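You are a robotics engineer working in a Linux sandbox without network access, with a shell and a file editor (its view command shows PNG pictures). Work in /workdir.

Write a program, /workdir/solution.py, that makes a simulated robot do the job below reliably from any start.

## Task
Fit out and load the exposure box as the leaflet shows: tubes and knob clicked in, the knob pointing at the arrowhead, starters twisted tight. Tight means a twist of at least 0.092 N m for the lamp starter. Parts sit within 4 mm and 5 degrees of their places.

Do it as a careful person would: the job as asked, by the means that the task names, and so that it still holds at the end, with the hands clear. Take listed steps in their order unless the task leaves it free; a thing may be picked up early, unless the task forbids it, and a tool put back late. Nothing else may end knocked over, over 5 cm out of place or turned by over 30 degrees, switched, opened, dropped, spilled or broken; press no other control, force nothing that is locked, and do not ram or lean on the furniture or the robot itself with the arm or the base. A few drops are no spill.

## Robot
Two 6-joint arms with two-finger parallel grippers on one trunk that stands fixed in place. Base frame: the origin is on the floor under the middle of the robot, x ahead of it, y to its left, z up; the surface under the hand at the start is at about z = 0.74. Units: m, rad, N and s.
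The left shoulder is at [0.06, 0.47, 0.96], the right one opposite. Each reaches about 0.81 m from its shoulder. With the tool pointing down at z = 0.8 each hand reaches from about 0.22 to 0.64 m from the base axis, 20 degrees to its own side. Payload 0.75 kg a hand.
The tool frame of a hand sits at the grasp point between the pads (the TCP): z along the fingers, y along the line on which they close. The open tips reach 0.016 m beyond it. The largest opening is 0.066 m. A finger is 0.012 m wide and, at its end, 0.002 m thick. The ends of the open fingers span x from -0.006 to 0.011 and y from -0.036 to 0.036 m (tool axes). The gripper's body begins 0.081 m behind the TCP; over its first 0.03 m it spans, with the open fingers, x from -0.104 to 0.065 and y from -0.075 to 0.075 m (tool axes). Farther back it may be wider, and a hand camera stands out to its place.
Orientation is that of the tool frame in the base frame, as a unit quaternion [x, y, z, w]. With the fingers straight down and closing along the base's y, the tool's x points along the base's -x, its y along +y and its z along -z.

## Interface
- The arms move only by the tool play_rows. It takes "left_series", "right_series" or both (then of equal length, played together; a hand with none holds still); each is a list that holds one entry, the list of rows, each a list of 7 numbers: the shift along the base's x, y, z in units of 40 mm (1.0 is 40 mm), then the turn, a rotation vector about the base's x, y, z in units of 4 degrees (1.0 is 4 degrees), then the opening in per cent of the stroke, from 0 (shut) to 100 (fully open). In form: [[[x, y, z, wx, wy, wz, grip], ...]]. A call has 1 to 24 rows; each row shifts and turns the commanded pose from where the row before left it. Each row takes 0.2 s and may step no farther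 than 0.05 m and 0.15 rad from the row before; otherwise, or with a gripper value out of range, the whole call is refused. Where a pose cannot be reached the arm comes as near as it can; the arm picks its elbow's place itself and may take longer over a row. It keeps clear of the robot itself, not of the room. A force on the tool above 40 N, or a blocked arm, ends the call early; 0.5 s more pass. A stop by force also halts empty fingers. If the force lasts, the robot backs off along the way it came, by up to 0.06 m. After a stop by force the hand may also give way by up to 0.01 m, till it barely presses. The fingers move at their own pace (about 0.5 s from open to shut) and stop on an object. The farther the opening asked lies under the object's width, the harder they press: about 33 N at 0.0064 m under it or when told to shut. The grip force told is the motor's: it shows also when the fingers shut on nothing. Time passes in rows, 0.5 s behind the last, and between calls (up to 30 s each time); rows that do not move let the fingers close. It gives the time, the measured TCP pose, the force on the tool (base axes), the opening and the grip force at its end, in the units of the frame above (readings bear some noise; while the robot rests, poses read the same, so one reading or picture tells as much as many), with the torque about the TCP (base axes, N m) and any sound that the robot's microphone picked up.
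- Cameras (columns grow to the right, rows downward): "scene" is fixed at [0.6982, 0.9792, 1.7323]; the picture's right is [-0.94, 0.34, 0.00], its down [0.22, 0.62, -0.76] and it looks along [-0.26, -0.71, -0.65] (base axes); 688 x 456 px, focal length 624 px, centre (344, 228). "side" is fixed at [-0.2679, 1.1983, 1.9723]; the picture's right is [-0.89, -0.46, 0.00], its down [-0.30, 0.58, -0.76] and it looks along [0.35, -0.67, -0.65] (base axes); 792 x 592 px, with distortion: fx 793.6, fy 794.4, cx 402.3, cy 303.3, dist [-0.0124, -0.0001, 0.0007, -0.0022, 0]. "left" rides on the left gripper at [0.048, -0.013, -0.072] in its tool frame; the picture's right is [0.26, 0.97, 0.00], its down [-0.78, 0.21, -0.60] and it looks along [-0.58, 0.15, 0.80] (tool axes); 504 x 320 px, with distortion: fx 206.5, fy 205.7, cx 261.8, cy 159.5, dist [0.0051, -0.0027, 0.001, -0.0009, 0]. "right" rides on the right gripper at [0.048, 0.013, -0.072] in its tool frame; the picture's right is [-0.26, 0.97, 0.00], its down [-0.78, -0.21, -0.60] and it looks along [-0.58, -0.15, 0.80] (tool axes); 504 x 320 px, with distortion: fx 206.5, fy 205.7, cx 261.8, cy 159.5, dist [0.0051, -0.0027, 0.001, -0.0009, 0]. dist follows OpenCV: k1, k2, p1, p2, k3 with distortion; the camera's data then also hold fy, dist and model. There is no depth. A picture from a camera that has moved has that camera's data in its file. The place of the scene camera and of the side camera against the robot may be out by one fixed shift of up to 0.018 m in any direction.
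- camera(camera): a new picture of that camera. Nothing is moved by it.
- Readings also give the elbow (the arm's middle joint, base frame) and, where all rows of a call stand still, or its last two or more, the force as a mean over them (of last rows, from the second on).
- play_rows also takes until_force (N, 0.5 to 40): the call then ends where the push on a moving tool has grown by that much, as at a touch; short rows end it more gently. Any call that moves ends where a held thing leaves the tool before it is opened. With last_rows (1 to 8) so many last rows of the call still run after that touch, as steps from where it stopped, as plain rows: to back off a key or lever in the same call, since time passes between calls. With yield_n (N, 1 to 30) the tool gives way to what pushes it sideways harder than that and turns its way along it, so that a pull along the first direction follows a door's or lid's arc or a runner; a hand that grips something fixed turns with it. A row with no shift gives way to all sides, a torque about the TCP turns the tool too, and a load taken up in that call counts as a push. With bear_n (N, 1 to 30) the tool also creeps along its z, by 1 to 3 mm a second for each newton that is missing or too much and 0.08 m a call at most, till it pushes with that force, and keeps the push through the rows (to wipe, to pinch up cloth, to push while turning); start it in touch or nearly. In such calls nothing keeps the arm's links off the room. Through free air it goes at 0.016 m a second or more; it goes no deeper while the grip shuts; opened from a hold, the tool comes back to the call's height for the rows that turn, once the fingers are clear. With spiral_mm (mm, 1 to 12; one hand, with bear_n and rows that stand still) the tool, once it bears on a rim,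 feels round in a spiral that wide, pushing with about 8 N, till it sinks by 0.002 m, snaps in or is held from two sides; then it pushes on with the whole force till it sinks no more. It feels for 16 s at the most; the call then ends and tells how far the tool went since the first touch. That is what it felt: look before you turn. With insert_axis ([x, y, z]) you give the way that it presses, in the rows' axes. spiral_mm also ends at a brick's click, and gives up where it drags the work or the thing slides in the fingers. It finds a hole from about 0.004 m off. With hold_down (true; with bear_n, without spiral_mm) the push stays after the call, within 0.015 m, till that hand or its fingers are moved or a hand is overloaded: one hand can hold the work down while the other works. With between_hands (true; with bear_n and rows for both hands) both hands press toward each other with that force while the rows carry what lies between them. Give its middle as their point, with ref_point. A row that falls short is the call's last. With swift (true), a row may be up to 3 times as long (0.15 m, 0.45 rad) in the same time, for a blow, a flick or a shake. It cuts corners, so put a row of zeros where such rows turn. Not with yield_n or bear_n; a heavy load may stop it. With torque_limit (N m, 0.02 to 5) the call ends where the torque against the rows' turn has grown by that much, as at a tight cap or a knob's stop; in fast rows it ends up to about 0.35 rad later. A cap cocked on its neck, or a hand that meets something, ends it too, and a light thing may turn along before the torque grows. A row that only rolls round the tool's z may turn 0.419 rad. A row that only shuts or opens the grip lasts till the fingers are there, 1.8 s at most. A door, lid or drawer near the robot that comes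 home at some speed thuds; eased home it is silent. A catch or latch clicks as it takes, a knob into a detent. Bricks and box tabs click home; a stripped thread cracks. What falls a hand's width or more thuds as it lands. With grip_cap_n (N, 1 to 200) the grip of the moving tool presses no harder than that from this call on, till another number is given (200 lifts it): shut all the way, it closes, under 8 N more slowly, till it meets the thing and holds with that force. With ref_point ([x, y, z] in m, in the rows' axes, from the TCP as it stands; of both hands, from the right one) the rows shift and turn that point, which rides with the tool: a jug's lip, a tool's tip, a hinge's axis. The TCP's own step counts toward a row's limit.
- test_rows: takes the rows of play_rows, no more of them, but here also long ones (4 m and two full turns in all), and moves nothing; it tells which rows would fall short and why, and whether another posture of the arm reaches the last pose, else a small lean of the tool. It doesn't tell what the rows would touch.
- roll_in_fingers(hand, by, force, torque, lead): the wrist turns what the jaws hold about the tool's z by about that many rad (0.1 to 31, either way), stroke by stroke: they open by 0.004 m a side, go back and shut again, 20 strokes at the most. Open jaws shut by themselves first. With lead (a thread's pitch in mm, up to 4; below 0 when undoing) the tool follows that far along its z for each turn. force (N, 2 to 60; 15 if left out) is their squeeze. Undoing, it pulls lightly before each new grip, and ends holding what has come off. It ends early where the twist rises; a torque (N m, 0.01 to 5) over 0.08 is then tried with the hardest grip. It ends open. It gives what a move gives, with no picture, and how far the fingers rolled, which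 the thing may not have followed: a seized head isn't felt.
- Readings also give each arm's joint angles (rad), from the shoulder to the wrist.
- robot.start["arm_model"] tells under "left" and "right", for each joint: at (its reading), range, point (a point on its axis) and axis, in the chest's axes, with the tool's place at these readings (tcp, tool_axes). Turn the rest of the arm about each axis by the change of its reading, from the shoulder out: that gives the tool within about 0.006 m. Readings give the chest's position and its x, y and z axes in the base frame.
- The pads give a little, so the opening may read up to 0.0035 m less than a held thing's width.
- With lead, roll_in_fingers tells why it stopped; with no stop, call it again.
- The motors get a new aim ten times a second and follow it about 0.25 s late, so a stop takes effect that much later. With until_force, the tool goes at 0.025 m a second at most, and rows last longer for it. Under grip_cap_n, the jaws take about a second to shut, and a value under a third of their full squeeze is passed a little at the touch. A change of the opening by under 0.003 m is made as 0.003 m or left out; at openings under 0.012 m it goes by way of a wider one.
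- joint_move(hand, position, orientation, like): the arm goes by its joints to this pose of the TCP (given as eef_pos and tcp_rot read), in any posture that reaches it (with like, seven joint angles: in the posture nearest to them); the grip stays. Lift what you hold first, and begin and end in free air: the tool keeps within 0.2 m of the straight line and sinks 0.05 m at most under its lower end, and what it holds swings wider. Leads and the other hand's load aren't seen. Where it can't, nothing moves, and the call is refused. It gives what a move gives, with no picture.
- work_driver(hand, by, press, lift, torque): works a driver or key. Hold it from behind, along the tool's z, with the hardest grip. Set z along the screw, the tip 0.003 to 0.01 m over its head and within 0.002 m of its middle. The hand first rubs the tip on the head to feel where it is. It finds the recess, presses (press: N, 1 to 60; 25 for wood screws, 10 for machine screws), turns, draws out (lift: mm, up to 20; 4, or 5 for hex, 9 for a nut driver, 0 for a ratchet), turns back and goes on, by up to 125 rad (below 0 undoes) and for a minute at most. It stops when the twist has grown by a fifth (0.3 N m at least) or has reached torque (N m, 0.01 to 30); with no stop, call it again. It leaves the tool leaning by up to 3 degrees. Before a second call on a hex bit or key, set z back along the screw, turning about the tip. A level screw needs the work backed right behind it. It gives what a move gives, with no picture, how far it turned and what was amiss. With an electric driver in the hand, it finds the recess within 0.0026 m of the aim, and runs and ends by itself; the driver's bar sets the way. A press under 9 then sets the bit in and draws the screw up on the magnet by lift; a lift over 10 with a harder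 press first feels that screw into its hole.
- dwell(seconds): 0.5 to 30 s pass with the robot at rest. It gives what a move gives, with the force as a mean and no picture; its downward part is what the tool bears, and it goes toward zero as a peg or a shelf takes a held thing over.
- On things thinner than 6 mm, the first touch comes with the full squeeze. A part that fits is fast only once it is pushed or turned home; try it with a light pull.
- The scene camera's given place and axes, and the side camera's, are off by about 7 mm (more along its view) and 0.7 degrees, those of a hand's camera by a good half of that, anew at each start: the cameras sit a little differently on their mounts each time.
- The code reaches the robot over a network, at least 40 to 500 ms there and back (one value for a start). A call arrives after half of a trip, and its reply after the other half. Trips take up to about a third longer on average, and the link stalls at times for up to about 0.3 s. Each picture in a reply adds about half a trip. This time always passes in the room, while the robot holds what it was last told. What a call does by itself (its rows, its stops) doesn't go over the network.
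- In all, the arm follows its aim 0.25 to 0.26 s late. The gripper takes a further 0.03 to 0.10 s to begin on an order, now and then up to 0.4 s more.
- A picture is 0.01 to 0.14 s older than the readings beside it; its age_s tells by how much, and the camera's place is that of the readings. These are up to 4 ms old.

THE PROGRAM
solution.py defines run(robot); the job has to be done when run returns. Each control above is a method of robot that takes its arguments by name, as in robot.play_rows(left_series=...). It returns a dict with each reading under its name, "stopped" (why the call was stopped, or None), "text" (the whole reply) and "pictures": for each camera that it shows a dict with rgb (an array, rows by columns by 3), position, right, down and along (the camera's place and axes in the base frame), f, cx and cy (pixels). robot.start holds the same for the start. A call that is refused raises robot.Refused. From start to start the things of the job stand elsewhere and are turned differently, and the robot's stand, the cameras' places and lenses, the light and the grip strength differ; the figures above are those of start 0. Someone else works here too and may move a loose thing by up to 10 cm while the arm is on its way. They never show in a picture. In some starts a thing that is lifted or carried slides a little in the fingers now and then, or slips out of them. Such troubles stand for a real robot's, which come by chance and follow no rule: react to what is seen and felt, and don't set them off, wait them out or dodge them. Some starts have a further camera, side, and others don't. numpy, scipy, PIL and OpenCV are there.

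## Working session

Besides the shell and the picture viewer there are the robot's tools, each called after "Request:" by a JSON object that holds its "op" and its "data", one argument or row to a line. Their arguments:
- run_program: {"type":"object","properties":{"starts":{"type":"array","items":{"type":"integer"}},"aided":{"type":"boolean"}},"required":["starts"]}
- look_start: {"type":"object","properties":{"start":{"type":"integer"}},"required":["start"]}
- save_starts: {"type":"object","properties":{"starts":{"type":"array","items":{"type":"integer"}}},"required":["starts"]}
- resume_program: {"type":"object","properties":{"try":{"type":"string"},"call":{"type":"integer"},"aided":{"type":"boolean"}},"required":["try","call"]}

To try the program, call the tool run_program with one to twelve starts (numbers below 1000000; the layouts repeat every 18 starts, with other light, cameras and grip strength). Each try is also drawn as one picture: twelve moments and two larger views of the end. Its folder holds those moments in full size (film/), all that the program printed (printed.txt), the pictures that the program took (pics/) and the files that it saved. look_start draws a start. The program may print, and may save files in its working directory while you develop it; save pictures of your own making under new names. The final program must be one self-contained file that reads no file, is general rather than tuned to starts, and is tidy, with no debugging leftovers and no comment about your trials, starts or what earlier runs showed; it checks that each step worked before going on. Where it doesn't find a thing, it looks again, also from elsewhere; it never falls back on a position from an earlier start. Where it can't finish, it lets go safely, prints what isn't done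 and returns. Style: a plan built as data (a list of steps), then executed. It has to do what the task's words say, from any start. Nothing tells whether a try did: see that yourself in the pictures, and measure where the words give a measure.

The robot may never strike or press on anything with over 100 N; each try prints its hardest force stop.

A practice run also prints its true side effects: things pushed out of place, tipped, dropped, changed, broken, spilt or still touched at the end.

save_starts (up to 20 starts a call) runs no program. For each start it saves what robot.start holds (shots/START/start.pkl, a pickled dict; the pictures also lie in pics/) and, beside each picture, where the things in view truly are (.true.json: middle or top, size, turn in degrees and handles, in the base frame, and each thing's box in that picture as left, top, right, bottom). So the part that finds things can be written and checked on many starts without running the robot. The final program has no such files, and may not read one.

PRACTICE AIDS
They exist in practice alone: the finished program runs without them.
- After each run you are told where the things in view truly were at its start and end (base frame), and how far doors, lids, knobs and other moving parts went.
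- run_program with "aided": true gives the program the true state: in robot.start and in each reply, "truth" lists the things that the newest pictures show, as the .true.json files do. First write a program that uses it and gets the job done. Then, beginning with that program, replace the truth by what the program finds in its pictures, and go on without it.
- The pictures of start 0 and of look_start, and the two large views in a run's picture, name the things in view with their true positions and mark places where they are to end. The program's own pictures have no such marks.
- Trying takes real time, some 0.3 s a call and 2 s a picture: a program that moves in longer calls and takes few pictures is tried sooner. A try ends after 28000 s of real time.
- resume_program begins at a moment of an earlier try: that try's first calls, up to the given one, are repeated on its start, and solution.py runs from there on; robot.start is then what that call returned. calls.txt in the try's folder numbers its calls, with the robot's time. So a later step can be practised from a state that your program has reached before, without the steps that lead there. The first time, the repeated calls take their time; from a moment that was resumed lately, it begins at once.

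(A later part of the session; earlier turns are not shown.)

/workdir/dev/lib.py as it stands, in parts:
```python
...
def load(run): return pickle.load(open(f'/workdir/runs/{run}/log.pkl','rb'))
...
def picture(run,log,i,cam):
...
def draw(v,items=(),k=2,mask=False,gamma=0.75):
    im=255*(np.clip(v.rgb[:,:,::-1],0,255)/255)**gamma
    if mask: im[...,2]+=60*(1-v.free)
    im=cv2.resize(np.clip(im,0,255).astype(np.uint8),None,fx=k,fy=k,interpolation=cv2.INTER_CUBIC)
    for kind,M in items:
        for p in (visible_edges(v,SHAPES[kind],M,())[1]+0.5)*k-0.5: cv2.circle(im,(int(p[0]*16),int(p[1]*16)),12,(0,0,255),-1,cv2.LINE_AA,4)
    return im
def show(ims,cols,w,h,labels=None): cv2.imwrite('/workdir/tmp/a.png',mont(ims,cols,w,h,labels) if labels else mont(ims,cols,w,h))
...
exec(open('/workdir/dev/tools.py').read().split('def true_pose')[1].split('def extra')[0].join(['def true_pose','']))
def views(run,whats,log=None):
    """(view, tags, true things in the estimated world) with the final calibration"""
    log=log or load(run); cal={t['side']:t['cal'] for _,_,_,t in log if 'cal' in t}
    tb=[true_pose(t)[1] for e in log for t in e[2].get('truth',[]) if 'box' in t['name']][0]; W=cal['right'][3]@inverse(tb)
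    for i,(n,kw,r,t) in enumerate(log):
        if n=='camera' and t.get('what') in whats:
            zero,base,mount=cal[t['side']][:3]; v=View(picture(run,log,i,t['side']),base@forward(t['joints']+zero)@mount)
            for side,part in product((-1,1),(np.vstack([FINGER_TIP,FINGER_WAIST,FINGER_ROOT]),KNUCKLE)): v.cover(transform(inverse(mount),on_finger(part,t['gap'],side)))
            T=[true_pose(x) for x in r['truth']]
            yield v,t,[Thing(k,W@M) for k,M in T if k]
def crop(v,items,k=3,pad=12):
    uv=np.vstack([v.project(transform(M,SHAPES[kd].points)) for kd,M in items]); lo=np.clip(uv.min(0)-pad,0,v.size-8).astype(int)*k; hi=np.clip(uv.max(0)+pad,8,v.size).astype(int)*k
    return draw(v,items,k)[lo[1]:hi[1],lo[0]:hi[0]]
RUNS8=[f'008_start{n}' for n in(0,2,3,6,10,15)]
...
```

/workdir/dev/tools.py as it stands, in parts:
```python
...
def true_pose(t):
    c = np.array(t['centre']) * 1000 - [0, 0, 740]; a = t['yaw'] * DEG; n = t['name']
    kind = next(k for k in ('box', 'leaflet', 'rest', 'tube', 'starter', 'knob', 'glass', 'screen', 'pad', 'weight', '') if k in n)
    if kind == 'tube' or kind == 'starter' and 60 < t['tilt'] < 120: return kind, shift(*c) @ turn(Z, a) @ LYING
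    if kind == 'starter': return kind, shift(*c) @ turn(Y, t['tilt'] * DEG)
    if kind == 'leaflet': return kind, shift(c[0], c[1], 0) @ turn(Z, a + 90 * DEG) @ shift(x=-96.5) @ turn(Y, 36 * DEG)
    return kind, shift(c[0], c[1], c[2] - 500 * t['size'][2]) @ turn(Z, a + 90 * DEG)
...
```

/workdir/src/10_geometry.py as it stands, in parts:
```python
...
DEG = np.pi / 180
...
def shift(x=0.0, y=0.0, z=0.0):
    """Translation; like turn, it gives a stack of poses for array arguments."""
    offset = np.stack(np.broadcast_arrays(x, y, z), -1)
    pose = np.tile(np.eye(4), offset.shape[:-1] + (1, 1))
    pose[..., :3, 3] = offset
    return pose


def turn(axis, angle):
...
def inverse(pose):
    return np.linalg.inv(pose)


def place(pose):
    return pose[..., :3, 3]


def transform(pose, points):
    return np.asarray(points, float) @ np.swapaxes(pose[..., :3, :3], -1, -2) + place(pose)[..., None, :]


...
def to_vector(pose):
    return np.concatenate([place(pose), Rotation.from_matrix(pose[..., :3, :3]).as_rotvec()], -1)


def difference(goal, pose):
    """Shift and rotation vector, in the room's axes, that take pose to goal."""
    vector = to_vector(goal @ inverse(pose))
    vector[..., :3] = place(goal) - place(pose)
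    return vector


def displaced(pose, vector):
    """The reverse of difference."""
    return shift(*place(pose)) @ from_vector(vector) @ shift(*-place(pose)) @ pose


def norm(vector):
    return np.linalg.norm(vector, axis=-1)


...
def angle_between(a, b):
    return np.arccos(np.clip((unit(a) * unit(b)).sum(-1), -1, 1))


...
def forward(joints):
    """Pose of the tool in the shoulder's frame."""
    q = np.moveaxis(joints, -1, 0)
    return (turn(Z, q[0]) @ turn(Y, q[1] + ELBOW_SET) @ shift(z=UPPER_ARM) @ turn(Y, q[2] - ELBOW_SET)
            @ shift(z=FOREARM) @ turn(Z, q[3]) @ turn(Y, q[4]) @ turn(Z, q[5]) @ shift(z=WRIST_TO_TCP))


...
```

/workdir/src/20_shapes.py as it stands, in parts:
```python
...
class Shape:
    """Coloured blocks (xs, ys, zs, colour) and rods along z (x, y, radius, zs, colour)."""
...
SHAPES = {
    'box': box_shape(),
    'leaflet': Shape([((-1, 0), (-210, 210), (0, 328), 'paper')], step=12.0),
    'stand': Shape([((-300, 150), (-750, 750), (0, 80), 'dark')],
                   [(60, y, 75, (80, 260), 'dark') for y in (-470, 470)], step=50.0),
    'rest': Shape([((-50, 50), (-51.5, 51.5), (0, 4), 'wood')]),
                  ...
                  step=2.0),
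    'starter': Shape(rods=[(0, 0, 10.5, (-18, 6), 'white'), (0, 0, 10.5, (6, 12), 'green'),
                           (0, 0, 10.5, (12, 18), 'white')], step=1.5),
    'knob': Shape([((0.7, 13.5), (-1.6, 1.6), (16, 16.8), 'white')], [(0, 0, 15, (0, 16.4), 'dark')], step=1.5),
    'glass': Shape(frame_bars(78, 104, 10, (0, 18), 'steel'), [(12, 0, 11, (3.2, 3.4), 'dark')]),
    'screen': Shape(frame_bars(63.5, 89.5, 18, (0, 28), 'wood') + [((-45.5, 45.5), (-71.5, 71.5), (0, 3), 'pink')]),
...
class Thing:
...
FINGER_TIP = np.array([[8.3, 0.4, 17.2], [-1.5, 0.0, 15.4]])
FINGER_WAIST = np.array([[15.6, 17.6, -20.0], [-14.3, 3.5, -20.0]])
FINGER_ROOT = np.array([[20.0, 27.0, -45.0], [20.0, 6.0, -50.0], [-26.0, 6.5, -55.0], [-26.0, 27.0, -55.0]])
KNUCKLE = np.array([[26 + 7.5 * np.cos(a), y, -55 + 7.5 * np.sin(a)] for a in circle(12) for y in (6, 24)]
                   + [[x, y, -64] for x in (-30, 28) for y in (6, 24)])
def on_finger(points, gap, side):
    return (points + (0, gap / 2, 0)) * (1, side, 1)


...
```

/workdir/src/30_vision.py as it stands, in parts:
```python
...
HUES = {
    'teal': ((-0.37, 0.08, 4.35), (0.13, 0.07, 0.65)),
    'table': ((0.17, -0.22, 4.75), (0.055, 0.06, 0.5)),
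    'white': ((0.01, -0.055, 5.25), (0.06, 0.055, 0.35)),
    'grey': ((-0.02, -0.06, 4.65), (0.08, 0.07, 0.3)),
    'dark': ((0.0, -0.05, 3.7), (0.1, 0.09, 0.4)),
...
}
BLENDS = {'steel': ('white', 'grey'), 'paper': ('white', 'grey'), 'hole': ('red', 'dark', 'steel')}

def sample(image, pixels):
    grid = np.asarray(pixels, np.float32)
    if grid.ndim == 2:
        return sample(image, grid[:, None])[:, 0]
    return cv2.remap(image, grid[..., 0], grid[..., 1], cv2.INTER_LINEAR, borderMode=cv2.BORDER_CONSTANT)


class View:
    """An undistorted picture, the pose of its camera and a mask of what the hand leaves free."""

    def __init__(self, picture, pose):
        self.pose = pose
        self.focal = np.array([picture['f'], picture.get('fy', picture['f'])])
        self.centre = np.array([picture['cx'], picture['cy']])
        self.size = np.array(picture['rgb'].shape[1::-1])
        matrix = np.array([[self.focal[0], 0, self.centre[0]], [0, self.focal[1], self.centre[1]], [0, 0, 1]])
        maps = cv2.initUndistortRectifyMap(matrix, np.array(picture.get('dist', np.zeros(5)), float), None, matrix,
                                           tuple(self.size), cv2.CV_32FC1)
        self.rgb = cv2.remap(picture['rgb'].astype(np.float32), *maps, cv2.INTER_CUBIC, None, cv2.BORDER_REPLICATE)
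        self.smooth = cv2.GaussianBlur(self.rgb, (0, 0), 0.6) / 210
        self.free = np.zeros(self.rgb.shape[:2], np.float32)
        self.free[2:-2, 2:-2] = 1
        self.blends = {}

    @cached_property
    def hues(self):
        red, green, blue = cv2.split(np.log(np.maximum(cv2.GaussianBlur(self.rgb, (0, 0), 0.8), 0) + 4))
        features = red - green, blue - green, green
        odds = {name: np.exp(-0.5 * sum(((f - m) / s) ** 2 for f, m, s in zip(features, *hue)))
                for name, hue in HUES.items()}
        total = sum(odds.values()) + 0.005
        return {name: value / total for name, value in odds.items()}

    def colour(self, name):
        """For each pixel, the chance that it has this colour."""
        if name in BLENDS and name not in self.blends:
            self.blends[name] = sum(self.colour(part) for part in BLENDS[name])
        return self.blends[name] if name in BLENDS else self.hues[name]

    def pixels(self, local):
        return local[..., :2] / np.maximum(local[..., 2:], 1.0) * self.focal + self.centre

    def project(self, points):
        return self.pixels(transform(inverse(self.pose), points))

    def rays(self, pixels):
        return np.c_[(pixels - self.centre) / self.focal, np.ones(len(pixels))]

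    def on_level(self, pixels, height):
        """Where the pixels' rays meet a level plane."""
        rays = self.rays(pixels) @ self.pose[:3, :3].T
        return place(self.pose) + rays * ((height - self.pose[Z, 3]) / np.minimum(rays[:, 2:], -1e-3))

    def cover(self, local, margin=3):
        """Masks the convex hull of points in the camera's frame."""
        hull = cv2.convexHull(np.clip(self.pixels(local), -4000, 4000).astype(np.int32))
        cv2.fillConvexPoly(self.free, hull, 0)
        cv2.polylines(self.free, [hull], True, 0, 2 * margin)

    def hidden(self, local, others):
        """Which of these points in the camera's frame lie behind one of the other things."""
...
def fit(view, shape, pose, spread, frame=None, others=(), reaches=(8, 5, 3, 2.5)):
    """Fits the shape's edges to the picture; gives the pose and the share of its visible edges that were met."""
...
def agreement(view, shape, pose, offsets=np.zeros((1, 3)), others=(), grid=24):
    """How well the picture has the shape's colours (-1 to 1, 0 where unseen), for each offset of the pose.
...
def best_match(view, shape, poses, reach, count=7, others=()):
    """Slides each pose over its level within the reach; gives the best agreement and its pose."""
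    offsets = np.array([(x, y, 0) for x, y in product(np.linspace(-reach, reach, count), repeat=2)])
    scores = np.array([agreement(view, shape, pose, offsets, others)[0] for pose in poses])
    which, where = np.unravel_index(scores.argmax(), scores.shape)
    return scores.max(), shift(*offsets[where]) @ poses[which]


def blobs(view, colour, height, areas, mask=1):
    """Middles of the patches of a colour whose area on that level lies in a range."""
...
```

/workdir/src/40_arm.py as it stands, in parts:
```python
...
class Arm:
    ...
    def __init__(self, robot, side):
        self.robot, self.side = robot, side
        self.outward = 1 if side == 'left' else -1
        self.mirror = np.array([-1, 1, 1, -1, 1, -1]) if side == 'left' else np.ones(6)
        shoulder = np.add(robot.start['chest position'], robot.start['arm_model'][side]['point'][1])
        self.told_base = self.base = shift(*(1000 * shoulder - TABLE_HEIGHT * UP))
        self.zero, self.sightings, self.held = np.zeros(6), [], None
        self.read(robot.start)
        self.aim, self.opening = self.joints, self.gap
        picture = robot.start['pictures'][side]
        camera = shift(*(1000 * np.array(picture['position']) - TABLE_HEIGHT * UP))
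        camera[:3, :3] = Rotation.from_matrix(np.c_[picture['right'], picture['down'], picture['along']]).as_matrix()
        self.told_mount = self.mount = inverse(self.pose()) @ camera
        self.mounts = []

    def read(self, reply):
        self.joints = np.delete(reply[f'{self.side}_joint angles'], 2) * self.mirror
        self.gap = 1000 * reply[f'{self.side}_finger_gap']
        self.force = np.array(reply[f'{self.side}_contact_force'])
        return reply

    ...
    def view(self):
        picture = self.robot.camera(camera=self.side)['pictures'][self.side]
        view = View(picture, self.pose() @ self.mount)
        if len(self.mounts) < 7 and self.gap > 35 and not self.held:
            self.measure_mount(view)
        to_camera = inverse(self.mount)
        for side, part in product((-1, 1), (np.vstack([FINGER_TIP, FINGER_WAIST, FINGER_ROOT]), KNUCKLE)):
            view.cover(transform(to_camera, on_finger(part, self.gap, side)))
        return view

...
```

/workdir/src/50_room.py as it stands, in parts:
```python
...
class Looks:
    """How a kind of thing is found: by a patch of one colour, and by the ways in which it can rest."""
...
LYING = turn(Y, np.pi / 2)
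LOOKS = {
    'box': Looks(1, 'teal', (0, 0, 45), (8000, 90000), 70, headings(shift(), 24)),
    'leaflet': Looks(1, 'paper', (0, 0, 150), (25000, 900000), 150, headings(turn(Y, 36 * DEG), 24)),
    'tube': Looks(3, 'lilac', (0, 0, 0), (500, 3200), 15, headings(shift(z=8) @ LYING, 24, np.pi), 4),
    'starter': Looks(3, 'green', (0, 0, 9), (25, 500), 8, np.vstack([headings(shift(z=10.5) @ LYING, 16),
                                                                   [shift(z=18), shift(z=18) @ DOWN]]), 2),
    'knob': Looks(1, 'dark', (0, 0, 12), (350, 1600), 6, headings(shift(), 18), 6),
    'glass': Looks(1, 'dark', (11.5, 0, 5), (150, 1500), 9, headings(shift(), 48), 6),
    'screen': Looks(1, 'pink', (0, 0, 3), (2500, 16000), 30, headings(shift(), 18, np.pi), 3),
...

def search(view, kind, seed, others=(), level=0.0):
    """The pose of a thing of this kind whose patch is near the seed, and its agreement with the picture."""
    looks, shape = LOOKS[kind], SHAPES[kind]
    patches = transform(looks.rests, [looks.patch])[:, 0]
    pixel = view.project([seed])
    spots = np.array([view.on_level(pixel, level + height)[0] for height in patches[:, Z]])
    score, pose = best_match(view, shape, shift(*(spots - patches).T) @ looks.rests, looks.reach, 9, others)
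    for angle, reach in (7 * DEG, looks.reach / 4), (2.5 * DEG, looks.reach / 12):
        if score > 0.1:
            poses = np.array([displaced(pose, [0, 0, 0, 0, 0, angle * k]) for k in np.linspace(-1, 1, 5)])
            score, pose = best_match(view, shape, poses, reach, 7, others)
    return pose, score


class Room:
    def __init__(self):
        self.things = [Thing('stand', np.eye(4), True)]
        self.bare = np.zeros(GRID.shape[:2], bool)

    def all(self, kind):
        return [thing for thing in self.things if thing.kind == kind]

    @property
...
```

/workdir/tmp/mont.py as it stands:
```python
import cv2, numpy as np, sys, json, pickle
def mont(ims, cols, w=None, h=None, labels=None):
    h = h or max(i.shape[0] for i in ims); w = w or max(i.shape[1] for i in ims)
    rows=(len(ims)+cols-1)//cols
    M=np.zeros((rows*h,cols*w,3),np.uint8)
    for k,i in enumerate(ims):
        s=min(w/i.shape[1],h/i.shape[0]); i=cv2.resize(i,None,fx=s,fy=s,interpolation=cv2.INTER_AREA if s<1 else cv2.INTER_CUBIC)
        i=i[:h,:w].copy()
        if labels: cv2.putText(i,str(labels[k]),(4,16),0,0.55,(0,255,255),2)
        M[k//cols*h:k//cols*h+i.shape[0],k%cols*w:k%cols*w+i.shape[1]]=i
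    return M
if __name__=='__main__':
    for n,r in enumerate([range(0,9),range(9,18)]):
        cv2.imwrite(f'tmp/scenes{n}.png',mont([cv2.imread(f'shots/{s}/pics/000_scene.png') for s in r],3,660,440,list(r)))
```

```bash
cd /workdir
cat >> dev/lib.py <<'E'
def shots_of(run,whats,log=None):
    """(index, view as the program had it, tags, true things in the estimated world)"""
    log=log or load(run); cal={t['side']:t['cal'] for _,_,_,t in log if 'cal' in t}
    tb=[true_pose(t)[1] for e in log for t in e[2].get('truth',[]) if 'box' in t['name']][0]; W=cal['right'][3]@inverse(tb)
    for i,(n,kw,r,t) in enumerate(log):
        if n=='camera' and t.get('what') in whats:
            v=View(picture(run,log,i,t['side']),t['pose'])
            for side,part in product((-1,1),(np.vstack([FINGER_TIP,FINGER_WAIST,FINGER_ROOT]),KNUCKLE)): v.cover(transform(inverse(t['mount']),on_finger(part,t['gap'],side)))
            yield i,v,t,[Thing(k,W@M) for k,M in map(true_pose,r['truth']) if k]
E
cat > tmp/t8.py <<'E'
exec(open('/workdir/dev/lib.py').read())
ims=[]
for run in('012_start0','012_start1'):
    for i,v,t,T in shots_of(run,('hover','held','over','after')):
        for th in T:
            if th.kind=='knob' and norm(th.middle-place(v.pose))<170:
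                P,s=fit(v,th.shape,th.pose,(3,3,3,.02,.02,.2),reaches=(9,5,3,2.5))
                print(run,i,t['what'],'true yaw %.1f'%(to_vector(th.pose)[5]/DEG),difference(P,th.pose)*[1,1,1,57,57,57],'%.2f'%s)
                ims.append(crop(v,[('knob',P)],5,14))
show(ims,5,320,320)
E
python tmp/t8.py
```

```text
012_start0 45 hover true yaw -147.4 [ 1.2  -0.43 -0.24  0.21 -0.01  2.49] 0.55
012_start0 50 held true yaw -145.4 [ 0.6  -0.42  0.77  0.43  0.35  6.25] 0.52
012_start0 54 over true yaw -1.4 [ 0.62  0.13  1.2  -0.73 -0.27  1.32] 0.43
012_start0 67 after true yaw 4.6 [-0.03  0.53  0.99  0.48  0.06  3.43] 0.47
012_start0 69 hover true yaw 4.6 [ 0.5   1.75  1.27 -0.02 -0.09 -0.  ] 0.17
012_start0 74 held true yaw 4.6 [-0.43  1.17  0.88 -0.01 -0.    0.  ] 0.21
012_start0 77 over true yaw 4.6 [ 0.  0.  0.  0.  0. -0.] 0.00
012_start0 84 after true yaw 4.6 [-0.63 -1.2   1.46  0.22 -0.18 -4.02] 0.21
012_start1 45 hover true yaw -0.5 [-1.83 -1.01  2.29 -0.18 -0.05  0.47] 0.57
012_start1 51 held true yaw -2.5 [-1.94 -1.44  1.94 -0.02 -0.58  0.36] 0.51
012_start1 54 over true yaw -0.5 [ 0.06  0.69  0.91 -0.67  0.2   0.61] 0.67
012_start1 68 after true yaw -1.5 [ 0.02 -0.49 -0.5  -0.14 -0.09  0.7 ] 0.52
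012_start1 70 hover true yaw -1.5 [ 0.  0.  0.  0.  0. -0.] 0.00
012_start1 75 held true yaw -1.5 [ 0.  0.  0.  0.  0. -0.] 0.00
012_start1 78 over true yaw -1.5 [ 0.  0.  0.  0.  0. -0.] 0.00
012_start1 89 after true yaw -1.5 [ 0.  0.  0.  0.  0. -0.] 0.00
```

View /workdir/tmp/a.png

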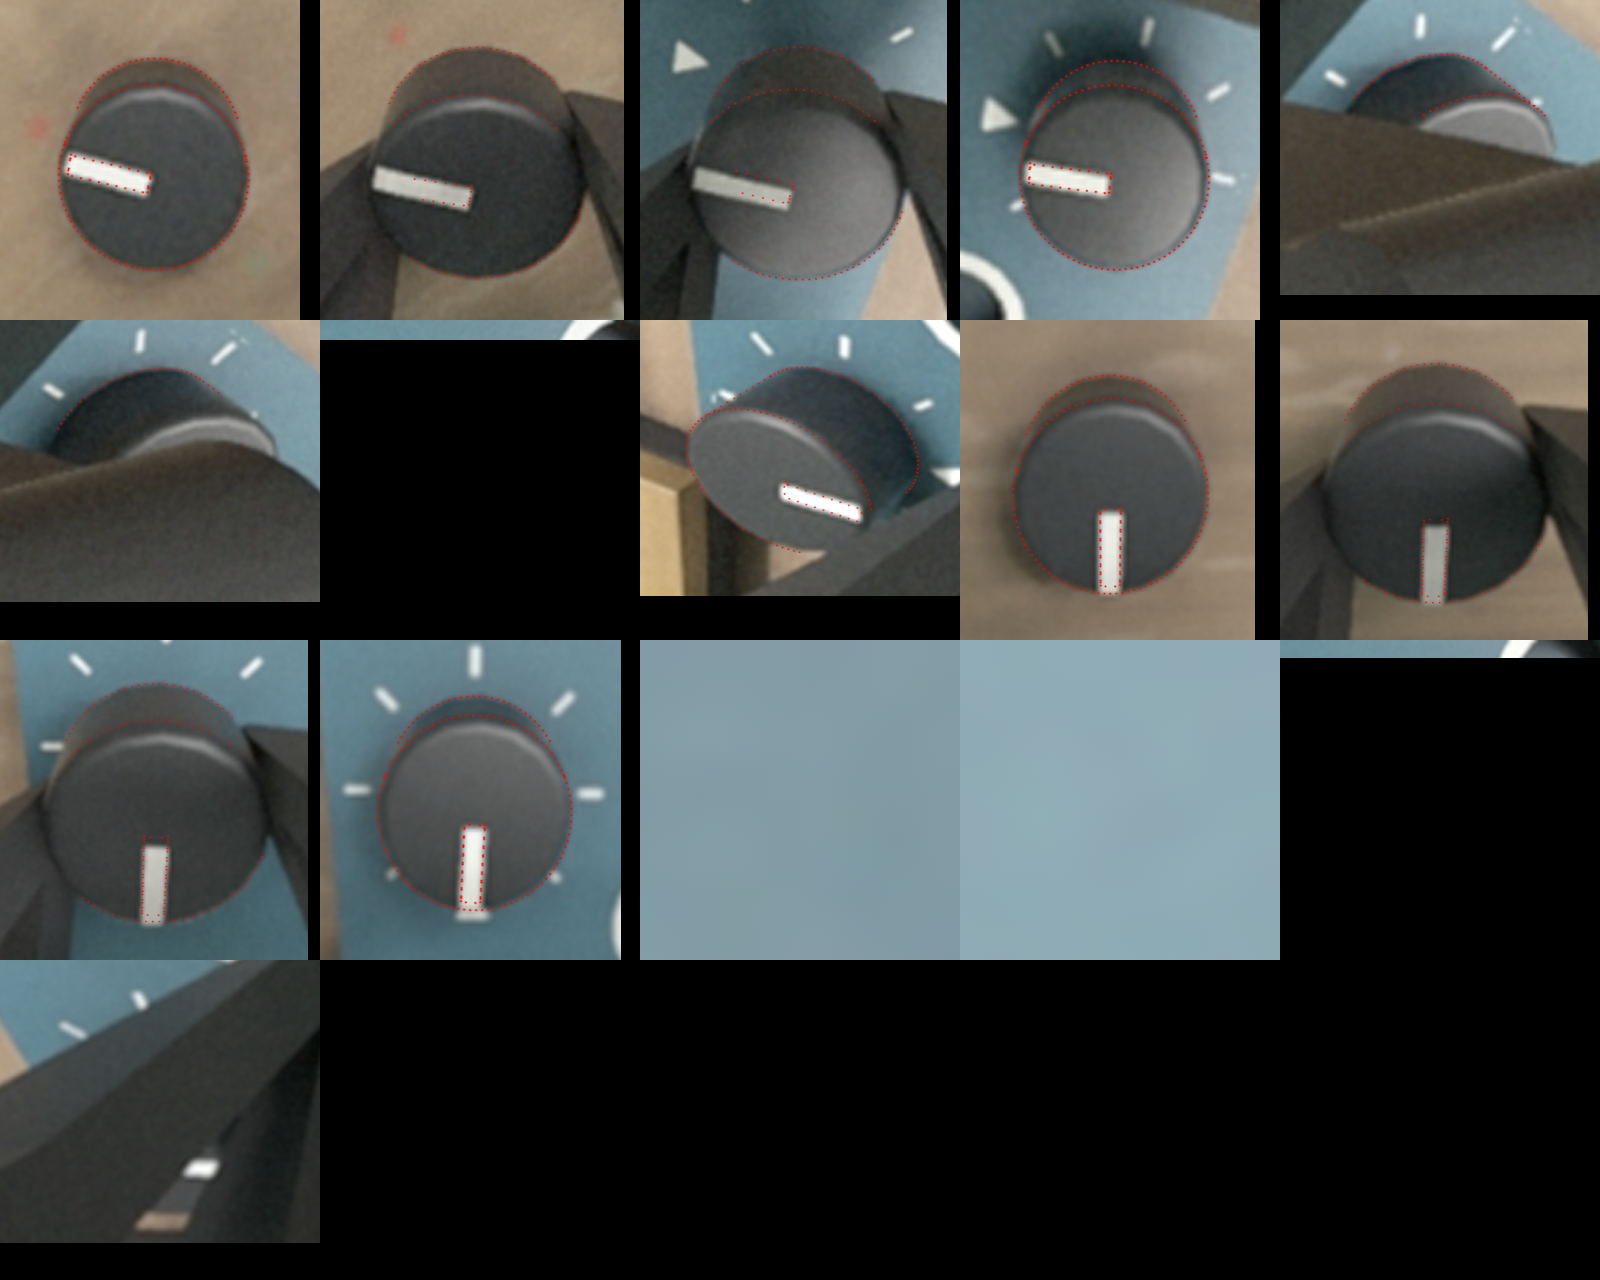

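```bash
cd /workdir; python - <<'E'
s=open('/workdir/src/20_shapes.py').read()
a=s.index("    'starter': Shape("); b=s.index("    'glass': Shape(")
s=s[:a]+"""    'starter': Shape(rods=[(0, 0, 10.5, (-17.5, 6), 'plastic'), (0, 0, 10.5, (6, 12), 'green'),
                           (0, 0, 10.5, (12, 17.5), 'plastic')], step=1.5),
    'knob': Shape([((0.5, 14), (-1.6, 1.6), (16, 16.8), 'plastic')],
                  [(0, 0, 15, (0, 15), 'black'), (0, 0, 14, (15, 16), 'black')], step=1.5),
"""+s[b:]
open('/workdir/src/20_shapes.py','w').write(s)
s=open('/workdir/src/30_vision.py').read()
s=s.replace("""BLENDS = {'steel': ('white', 'grey'), 'paper': ('white', 'grey'), 'hole': ('red', 'dark', 'steel')}""","""BLENDS = {'steel': ('white', 'grey'), 'paper': ('steel',), 'plastic': ('steel',), 'black': ('dark', 'grey'),
          'hole': ('red', 'dark', 'steel')}""")
open('/workdir/src/30_vision.py','w').write(s)
E
cat > tmp/t9.py <<'E'
exec(open('/workdir/dev/lib.py').read())
COL=dict(teal=(160,110,0),table=(110,140,170),white=(255,255,255),grey=(170,170,170),dark=(60,60,60),wood=(0,200,230),brown=(0,70,140),red=(0,0,255),pink=(200,0,255),lilac=(255,170,200),green=(0,200,0))
def seg(v): return np.clip(sum(v.colour(n)[...,None]*np.array(c) for n,c in COL.items()),0,255).astype(np.uint8)
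ims=[]
for run,idx in((RUNS8[0],(1,4,7)),(RUNS8[3],(1,3,10)),(RUNS8[5],(4,8,9))):
    V=list(views(run,('survey',)))
    for i in idx: ims+=[draw(V[i][0],[],1),seg(V[i][0])]
show(ims,4,440,280)
E
python tmp/t9.py
```

```text
(no output)
```

View /workdir/tmp/a.png

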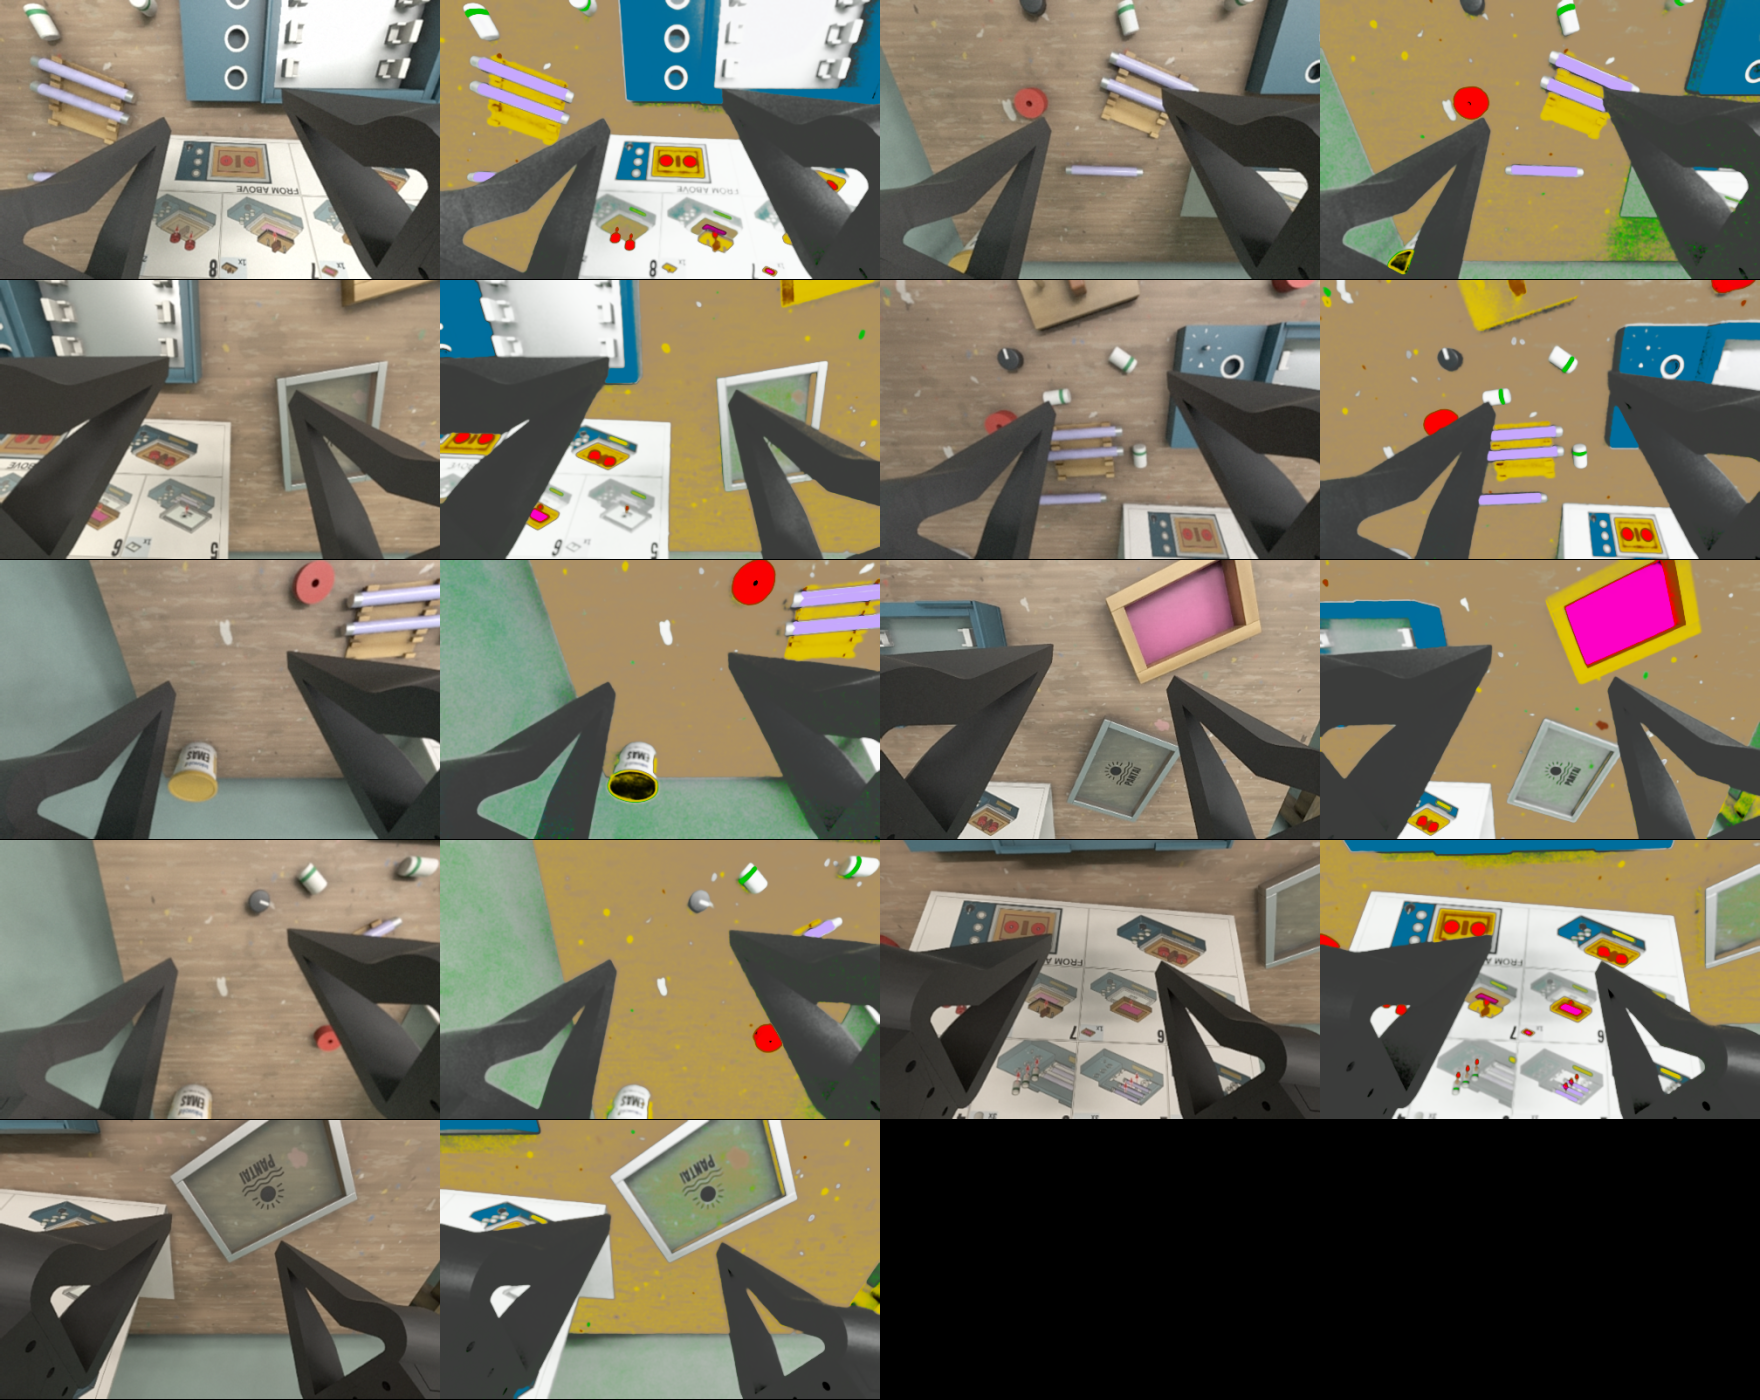

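```bash
cd /workdir; python - <<'E'
s=open('/workdir/src/30_vision.py').read()
s=s.replace("""    def __init__(self, picture, pose):
        self.pose = pose
""","""    def __init__(self, picture, pose, cast=np.zeros(3)):
        self.pose, self.cast = pose, cast
""")
s=s.replace("""    @cached_property
    def hues(self):
        red, green, blue = cv2.split(np.log(np.maximum(cv2.GaussianBlur(self.rgb, (0, 0), 0.8), 0) + 4))
        features = red - green, blue - green, green
        odds = {name: np.exp(-0.5 * sum(((f - m) / s) ** 2 for f, m, s in zip(features, *hue)))
""","""    @cached_property
    def features(self):
        red, green, blue = cv2.split(np.log(np.maximum(cv2.GaussianBlur(self.rgb, (0, 0), 0.8), 0) + 4))
        return red - green, blue - green, green

    def table_cast(self):
        \"\"\"How far the table's hue is off in this picture.\"\"\"
        offsets = np.stack(self.features, -1)[::4, ::4].reshape(-1, 3) - HUES['table'][0]
        table = (np.abs(offsets) < (0.12, 0.12, 0.6)).all(1)
        return np.median(offsets[table], 0) * (1, 1, 0) if table.mean() > 0.15 else None

    @cached_property
    def hues(self):
        features = [feature - float(offset) for feature, offset in zip(self.features, self.cast)]
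        odds = {name: np.exp(-0.5 * sum(((f - m) / s) ** 2 for f, m, s in zip(features, *hue)))
""")
open('/workdir/src/30_vision.py','w').write(s)
s=open('/workdir/src/40_arm.py').read()
s=s.replace("        self.mounts = []\n","        self.mounts, self.casts = [], []\n")
s=s.replace("""        view = View(picture, self.pose() @ self.mount)
""","""        view = View(picture, self.pose() @ self.mount)
        if len(self.casts) < 9 and (cast := view.table_cast()) is not None:
            self.casts.append(cast)
        if self.casts:
            view.cast = np.median(self.casts, 0)
""")
open('/workdir/src/40_arm.py','w').write(s)
s=open('/workdir/dev/lib.py').read()
s=s.replace("def views(run","""_casts={}
def cast_of(run,log,side):
    if (run,side) not in _casts:
        c=[View(picture(run,log,i,side),np.eye(4)).table_cast() for i in [i for i,e in enumerate(log) if e[0]=='camera' and e[1]['camera']==side][:10]]
        _casts[run,side]=np.median([x for x in c if x is not None],0)
    return _casts[run,side]
def views(run""").replace("base@forward(t['joints']+zero)@mount)","base@forward(t['joints']+zero)@mount,cast_of(run,log,t['side']))").replace("t['side']),t['pose'])","t['side']),t['pose'],cast_of(run,log,t['side']))")
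open('/workdir/dev/lib.py','w').write(s)
s=open('/workdir/src/50_room.py').read()
s=s.replace("'knob': Looks(1, 'dark'","'knob': Looks(1, 'black'").replace("shift(z=8) @ LYING, 24","shift(z=9) @ LYING, 24").replace("(11.5, 0, 5)","(12, 0, 3)")
a=s.index("def search("); b=s.index("class Room")
s=s[:a]+'''def refine(view, kind, pose, others):
    """Fits a thing that rests at about this pose; gives the pose, a score up to 1 and the share in sight."""
    spread = (8, 8, 3.0 if kind == 'tube' else 0.7, 0.01, 0.01, 0.15)
    pose, share = fit(view, SHAPES[kind], pose, spread, others=others, reaches=(6, 4, 3, 2.5))
    score, seen = agreement(view, SHAPES[kind], pose, others=others)
    return pose, 0.6 * score[0] / max(seen, 0.5) + 0.4 * share, seen


def search(view, kind, seed, others=(), level=0.0):
    """Like refine, for a thing of which only the place of its patch is known."""
    looks, shape = LOOKS[kind], SHAPES[kind]
    patches = transform(looks.rests, [looks.patch])[:, 0]
    pixel = view.project([seed])
    spots = np.array([view.on_level(pixel, level + height)[0] for height in patches[:, Z]])
    matches = [best_match(view, shape, [pose], looks.reach, 9, others)
               for pose in shift(*(spots - patches).T) @ looks.rests]
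    found = [(np.eye(4), -1.0, 0.0)]
    for score, pose in sorted(matches, key=lambda match: -match[0])[:4]:
        if score > 0.1:
            for angle, reach in (5 * DEG, looks.reach / 4), (1.5 * DEG, looks.reach / 12):
                poses = [displaced(pose, [0, 0, 0, 0, 0, angle * k]) for k in (0, -1, 1)]
                pose = best_match(view, shape, poses, reach, 7, others)[1]
            found.append(refine(view, kind, pose, others))
    return max(found, key=lambda result: result[1])


'''+s[b:]
open('/workdir/src/50_room.py','w').write(s)
E
cat > tmp/t10.py <<'E'
exec(open('/workdir/dev/lib.py').read())
from multiprocessing import Pool
def job(run):
    out=[]
    for n,(v,t,T) in enumerate(views(run,('survey','pad','knob','starter','tube'))):
        fixed=[Thing('stand',np.eye(4))]+[x for x in T if x.kind in('box','leaflet')]
        for kind,L in LOOKS.items():
            if kind in('box','leaflet'): continue
            h=transform(L.rests[0],[L.patch])[0,2]; hit=set()
            for seed in blobs(v,L.colour,h,L.areas):
                if v.hidden(transform(inverse(v.pose),[seed]),fixed)[0] or not(150<seed[0]<800 and abs(seed[1])<700): continue
                t0=time.time(); P,s,seen=search(v,kind,seed,fixed)
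                c=[x for x in T if x.kind==kind and norm(x.middle-Thing(kind,P).middle)<12]
                ang=0
                if c:
                    hit.add(c[0]); M=c[0].pose
                    ax=2 if kind in('tube','starter','weight') else 0; ang=angle_between(M[:3,ax],P[:3,ax])/DEG
                    if kind in('tube','screen','pad'): ang=min(ang,180-ang)
                out.append((run,n,kind,'ok' if c else 'false',s,seen,norm(c[0].middle-Thing(kind,P).middle) if c else 0,ang,time.time()-t0,P))
            for x in T:
                if x.kind==kind and x not in hit:
                    s,seen=agreement(v,x.shape,x.pose,others=fixed)
                    if seen>.85: out.append((run,n,kind,'miss',s[0],seen,0,0,0,x.pose))
    return out
R=sum(Pool(2).map(job,RUNS8),[]); pickle.dump(R,open('/workdir/tmp/det.pkl','wb'))
for kind in list(LOOKS)[2:]:
    g=lambda w,seen=.7:np.array([r[4:9] for r in R if r[2]==kind and r[3]==w and r[5]>seen]).reshape(-1,5)
    o,f=g('ok'),g('false')
    print(kind,len(o),'score',np.percentile(o[:,0],[0,10,50]),'err',np.percentile(o[:,2],[50,90,100]),'ang',np.percentile(o[:,3],[50,90,100]),'t %.2f'%o[:,4].mean(),'false',len(f),np.sort(f[:,0])[::-1][:4],'miss',len(g('miss')),g('miss')[:6,0])
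E
timeout 570 python tmp/t10.py
```

```text
tube 78 score [0.57 0.6  0.72] err [ 4.51 10.51 11.98] ang [0.48 1.03 2.38] t 0.12 false 13 [0.8  0.62 0.62 0.61] miss 19 [0.38 0.25 0.36 0.39 0.3  0.29]
starter 77 score [0.51 0.64 0.74] err [2.21 4.61 9.2 ] ang [0.38 1.25 2.65] t 0.13 false 8 [0.18 0.17 0.14 0.14] miss 5 [0.47 0.55 0.58 0.47 0.52]
knob 20 score [0.62 0.65 0.72] err [3.84 6.28 8.25] ang [1.6  3.5  6.62] t 0.12 false 19 [0.33 0.32 0.26 0.26] miss 0 []
glass 22 score [0.27 0.36 0.49] err [ 5.17  9.68 11.62] ang [  0.66 179.69 179.88] t 0.22 false 3 [0.45 0.12 0.07] miss 1 [0.31]
screen 10 score [0.51 0.51 0.55] err [1.48 2.15 2.36] ang [0.31 0.69 0.75] t 0.17 false 0 [] miss 0 []
pad 20 score [0.25 0.3  0.41] err [0.98 1.88 2.57] ang [0.41 0.62 1.99] t 0.16 false 0 [] miss 2 [-0.12  0.1 ]
weight 47 score [0.56 0.76 0.87] err [3.2  4.16 8.33] ang [0.15 0.26 0.37] t 0.02 false 0 [] miss 1 [0.63]
```

```bash
cd /workdir; cat > tmp/t11.py <<'E'
exec(open('/workdir/dev/lib.py').read())
R=pickle.load(open('/workdir/tmp/det.pkl','rb'))
COL=dict(teal=(160,110,0),table=(110,140,170),white=(255,255,255),grey=(170,170,170),dark=(60,60,60),wood=(0,200,230),brown=(0,70,140),red=(0,0,255),pink=(200,0,255),lilac=(255,170,200),green=(0,200,0))
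def seg(v): return np.clip(sum(v.colour(n)[...,None]*np.array(c) for n,c in COL.items()),0,255).astype(np.uint8)
V={r:list(views(r,('survey','pad','knob','starter','tube'))) for r in RUNS8}
ims=[];lab=[]
sel=[r for r in R if r[2]=='glass' and r[3]=='ok' and r[5]>.9][::3][:4]
for r in sel:
    v=V[r[0]][r[1]][0]; P=r[9]
    if r[7]>90: P=P@turn(Z,np.pi)
    g=np.stack(np.meshgrid(np.arange(110,-110,-.5),np.arange(110,-110,-.5),3.),-1)[:,:,0][...,[1,0,2]]
    im=np.clip(sample(v.rgb,v.project(transform(P,g)))[:,:,::-1]*1.3,0,255).astype(np.uint8).copy()
    for k in range(20,440,40): cv2.line(im,(0,k),(8,k),(0,0,255)); cv2.line(im,(k,0),(k,8),(0,0,255))
    ims.append(im); lab.append('')
for r in [r for r in R if r[2]=='pad' and r[4]<.32 and r[5]>.7][:4]:
    v=V[r[0]][r[1]][0]; ims.append(crop(v,[('pad',r[9])],2)); lab.append(f'{r[3]} {r[4]:.2f}'); v2=View.__new__(View); v2.__dict__.update(v.__dict__); v2.rgb=seg(v)[:,:,::-1].astype(float); ims.append(crop(v2,[('pad',r[9])],2)); lab.append('')
for r in [r for r in R if r[2]=='tube' and r[3]!='ok' and r[5]>.7][::4][:8]:
    v=V[r[0]][r[1]][0]; ims.append(crop(v,[('tube',r[9])],2,25)); lab.append(f'{r[3]} {r[4]:.2f}')
show(ims,4,380,300,lab)
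E
python tmp/t11.py
```

```text
(no output)
```

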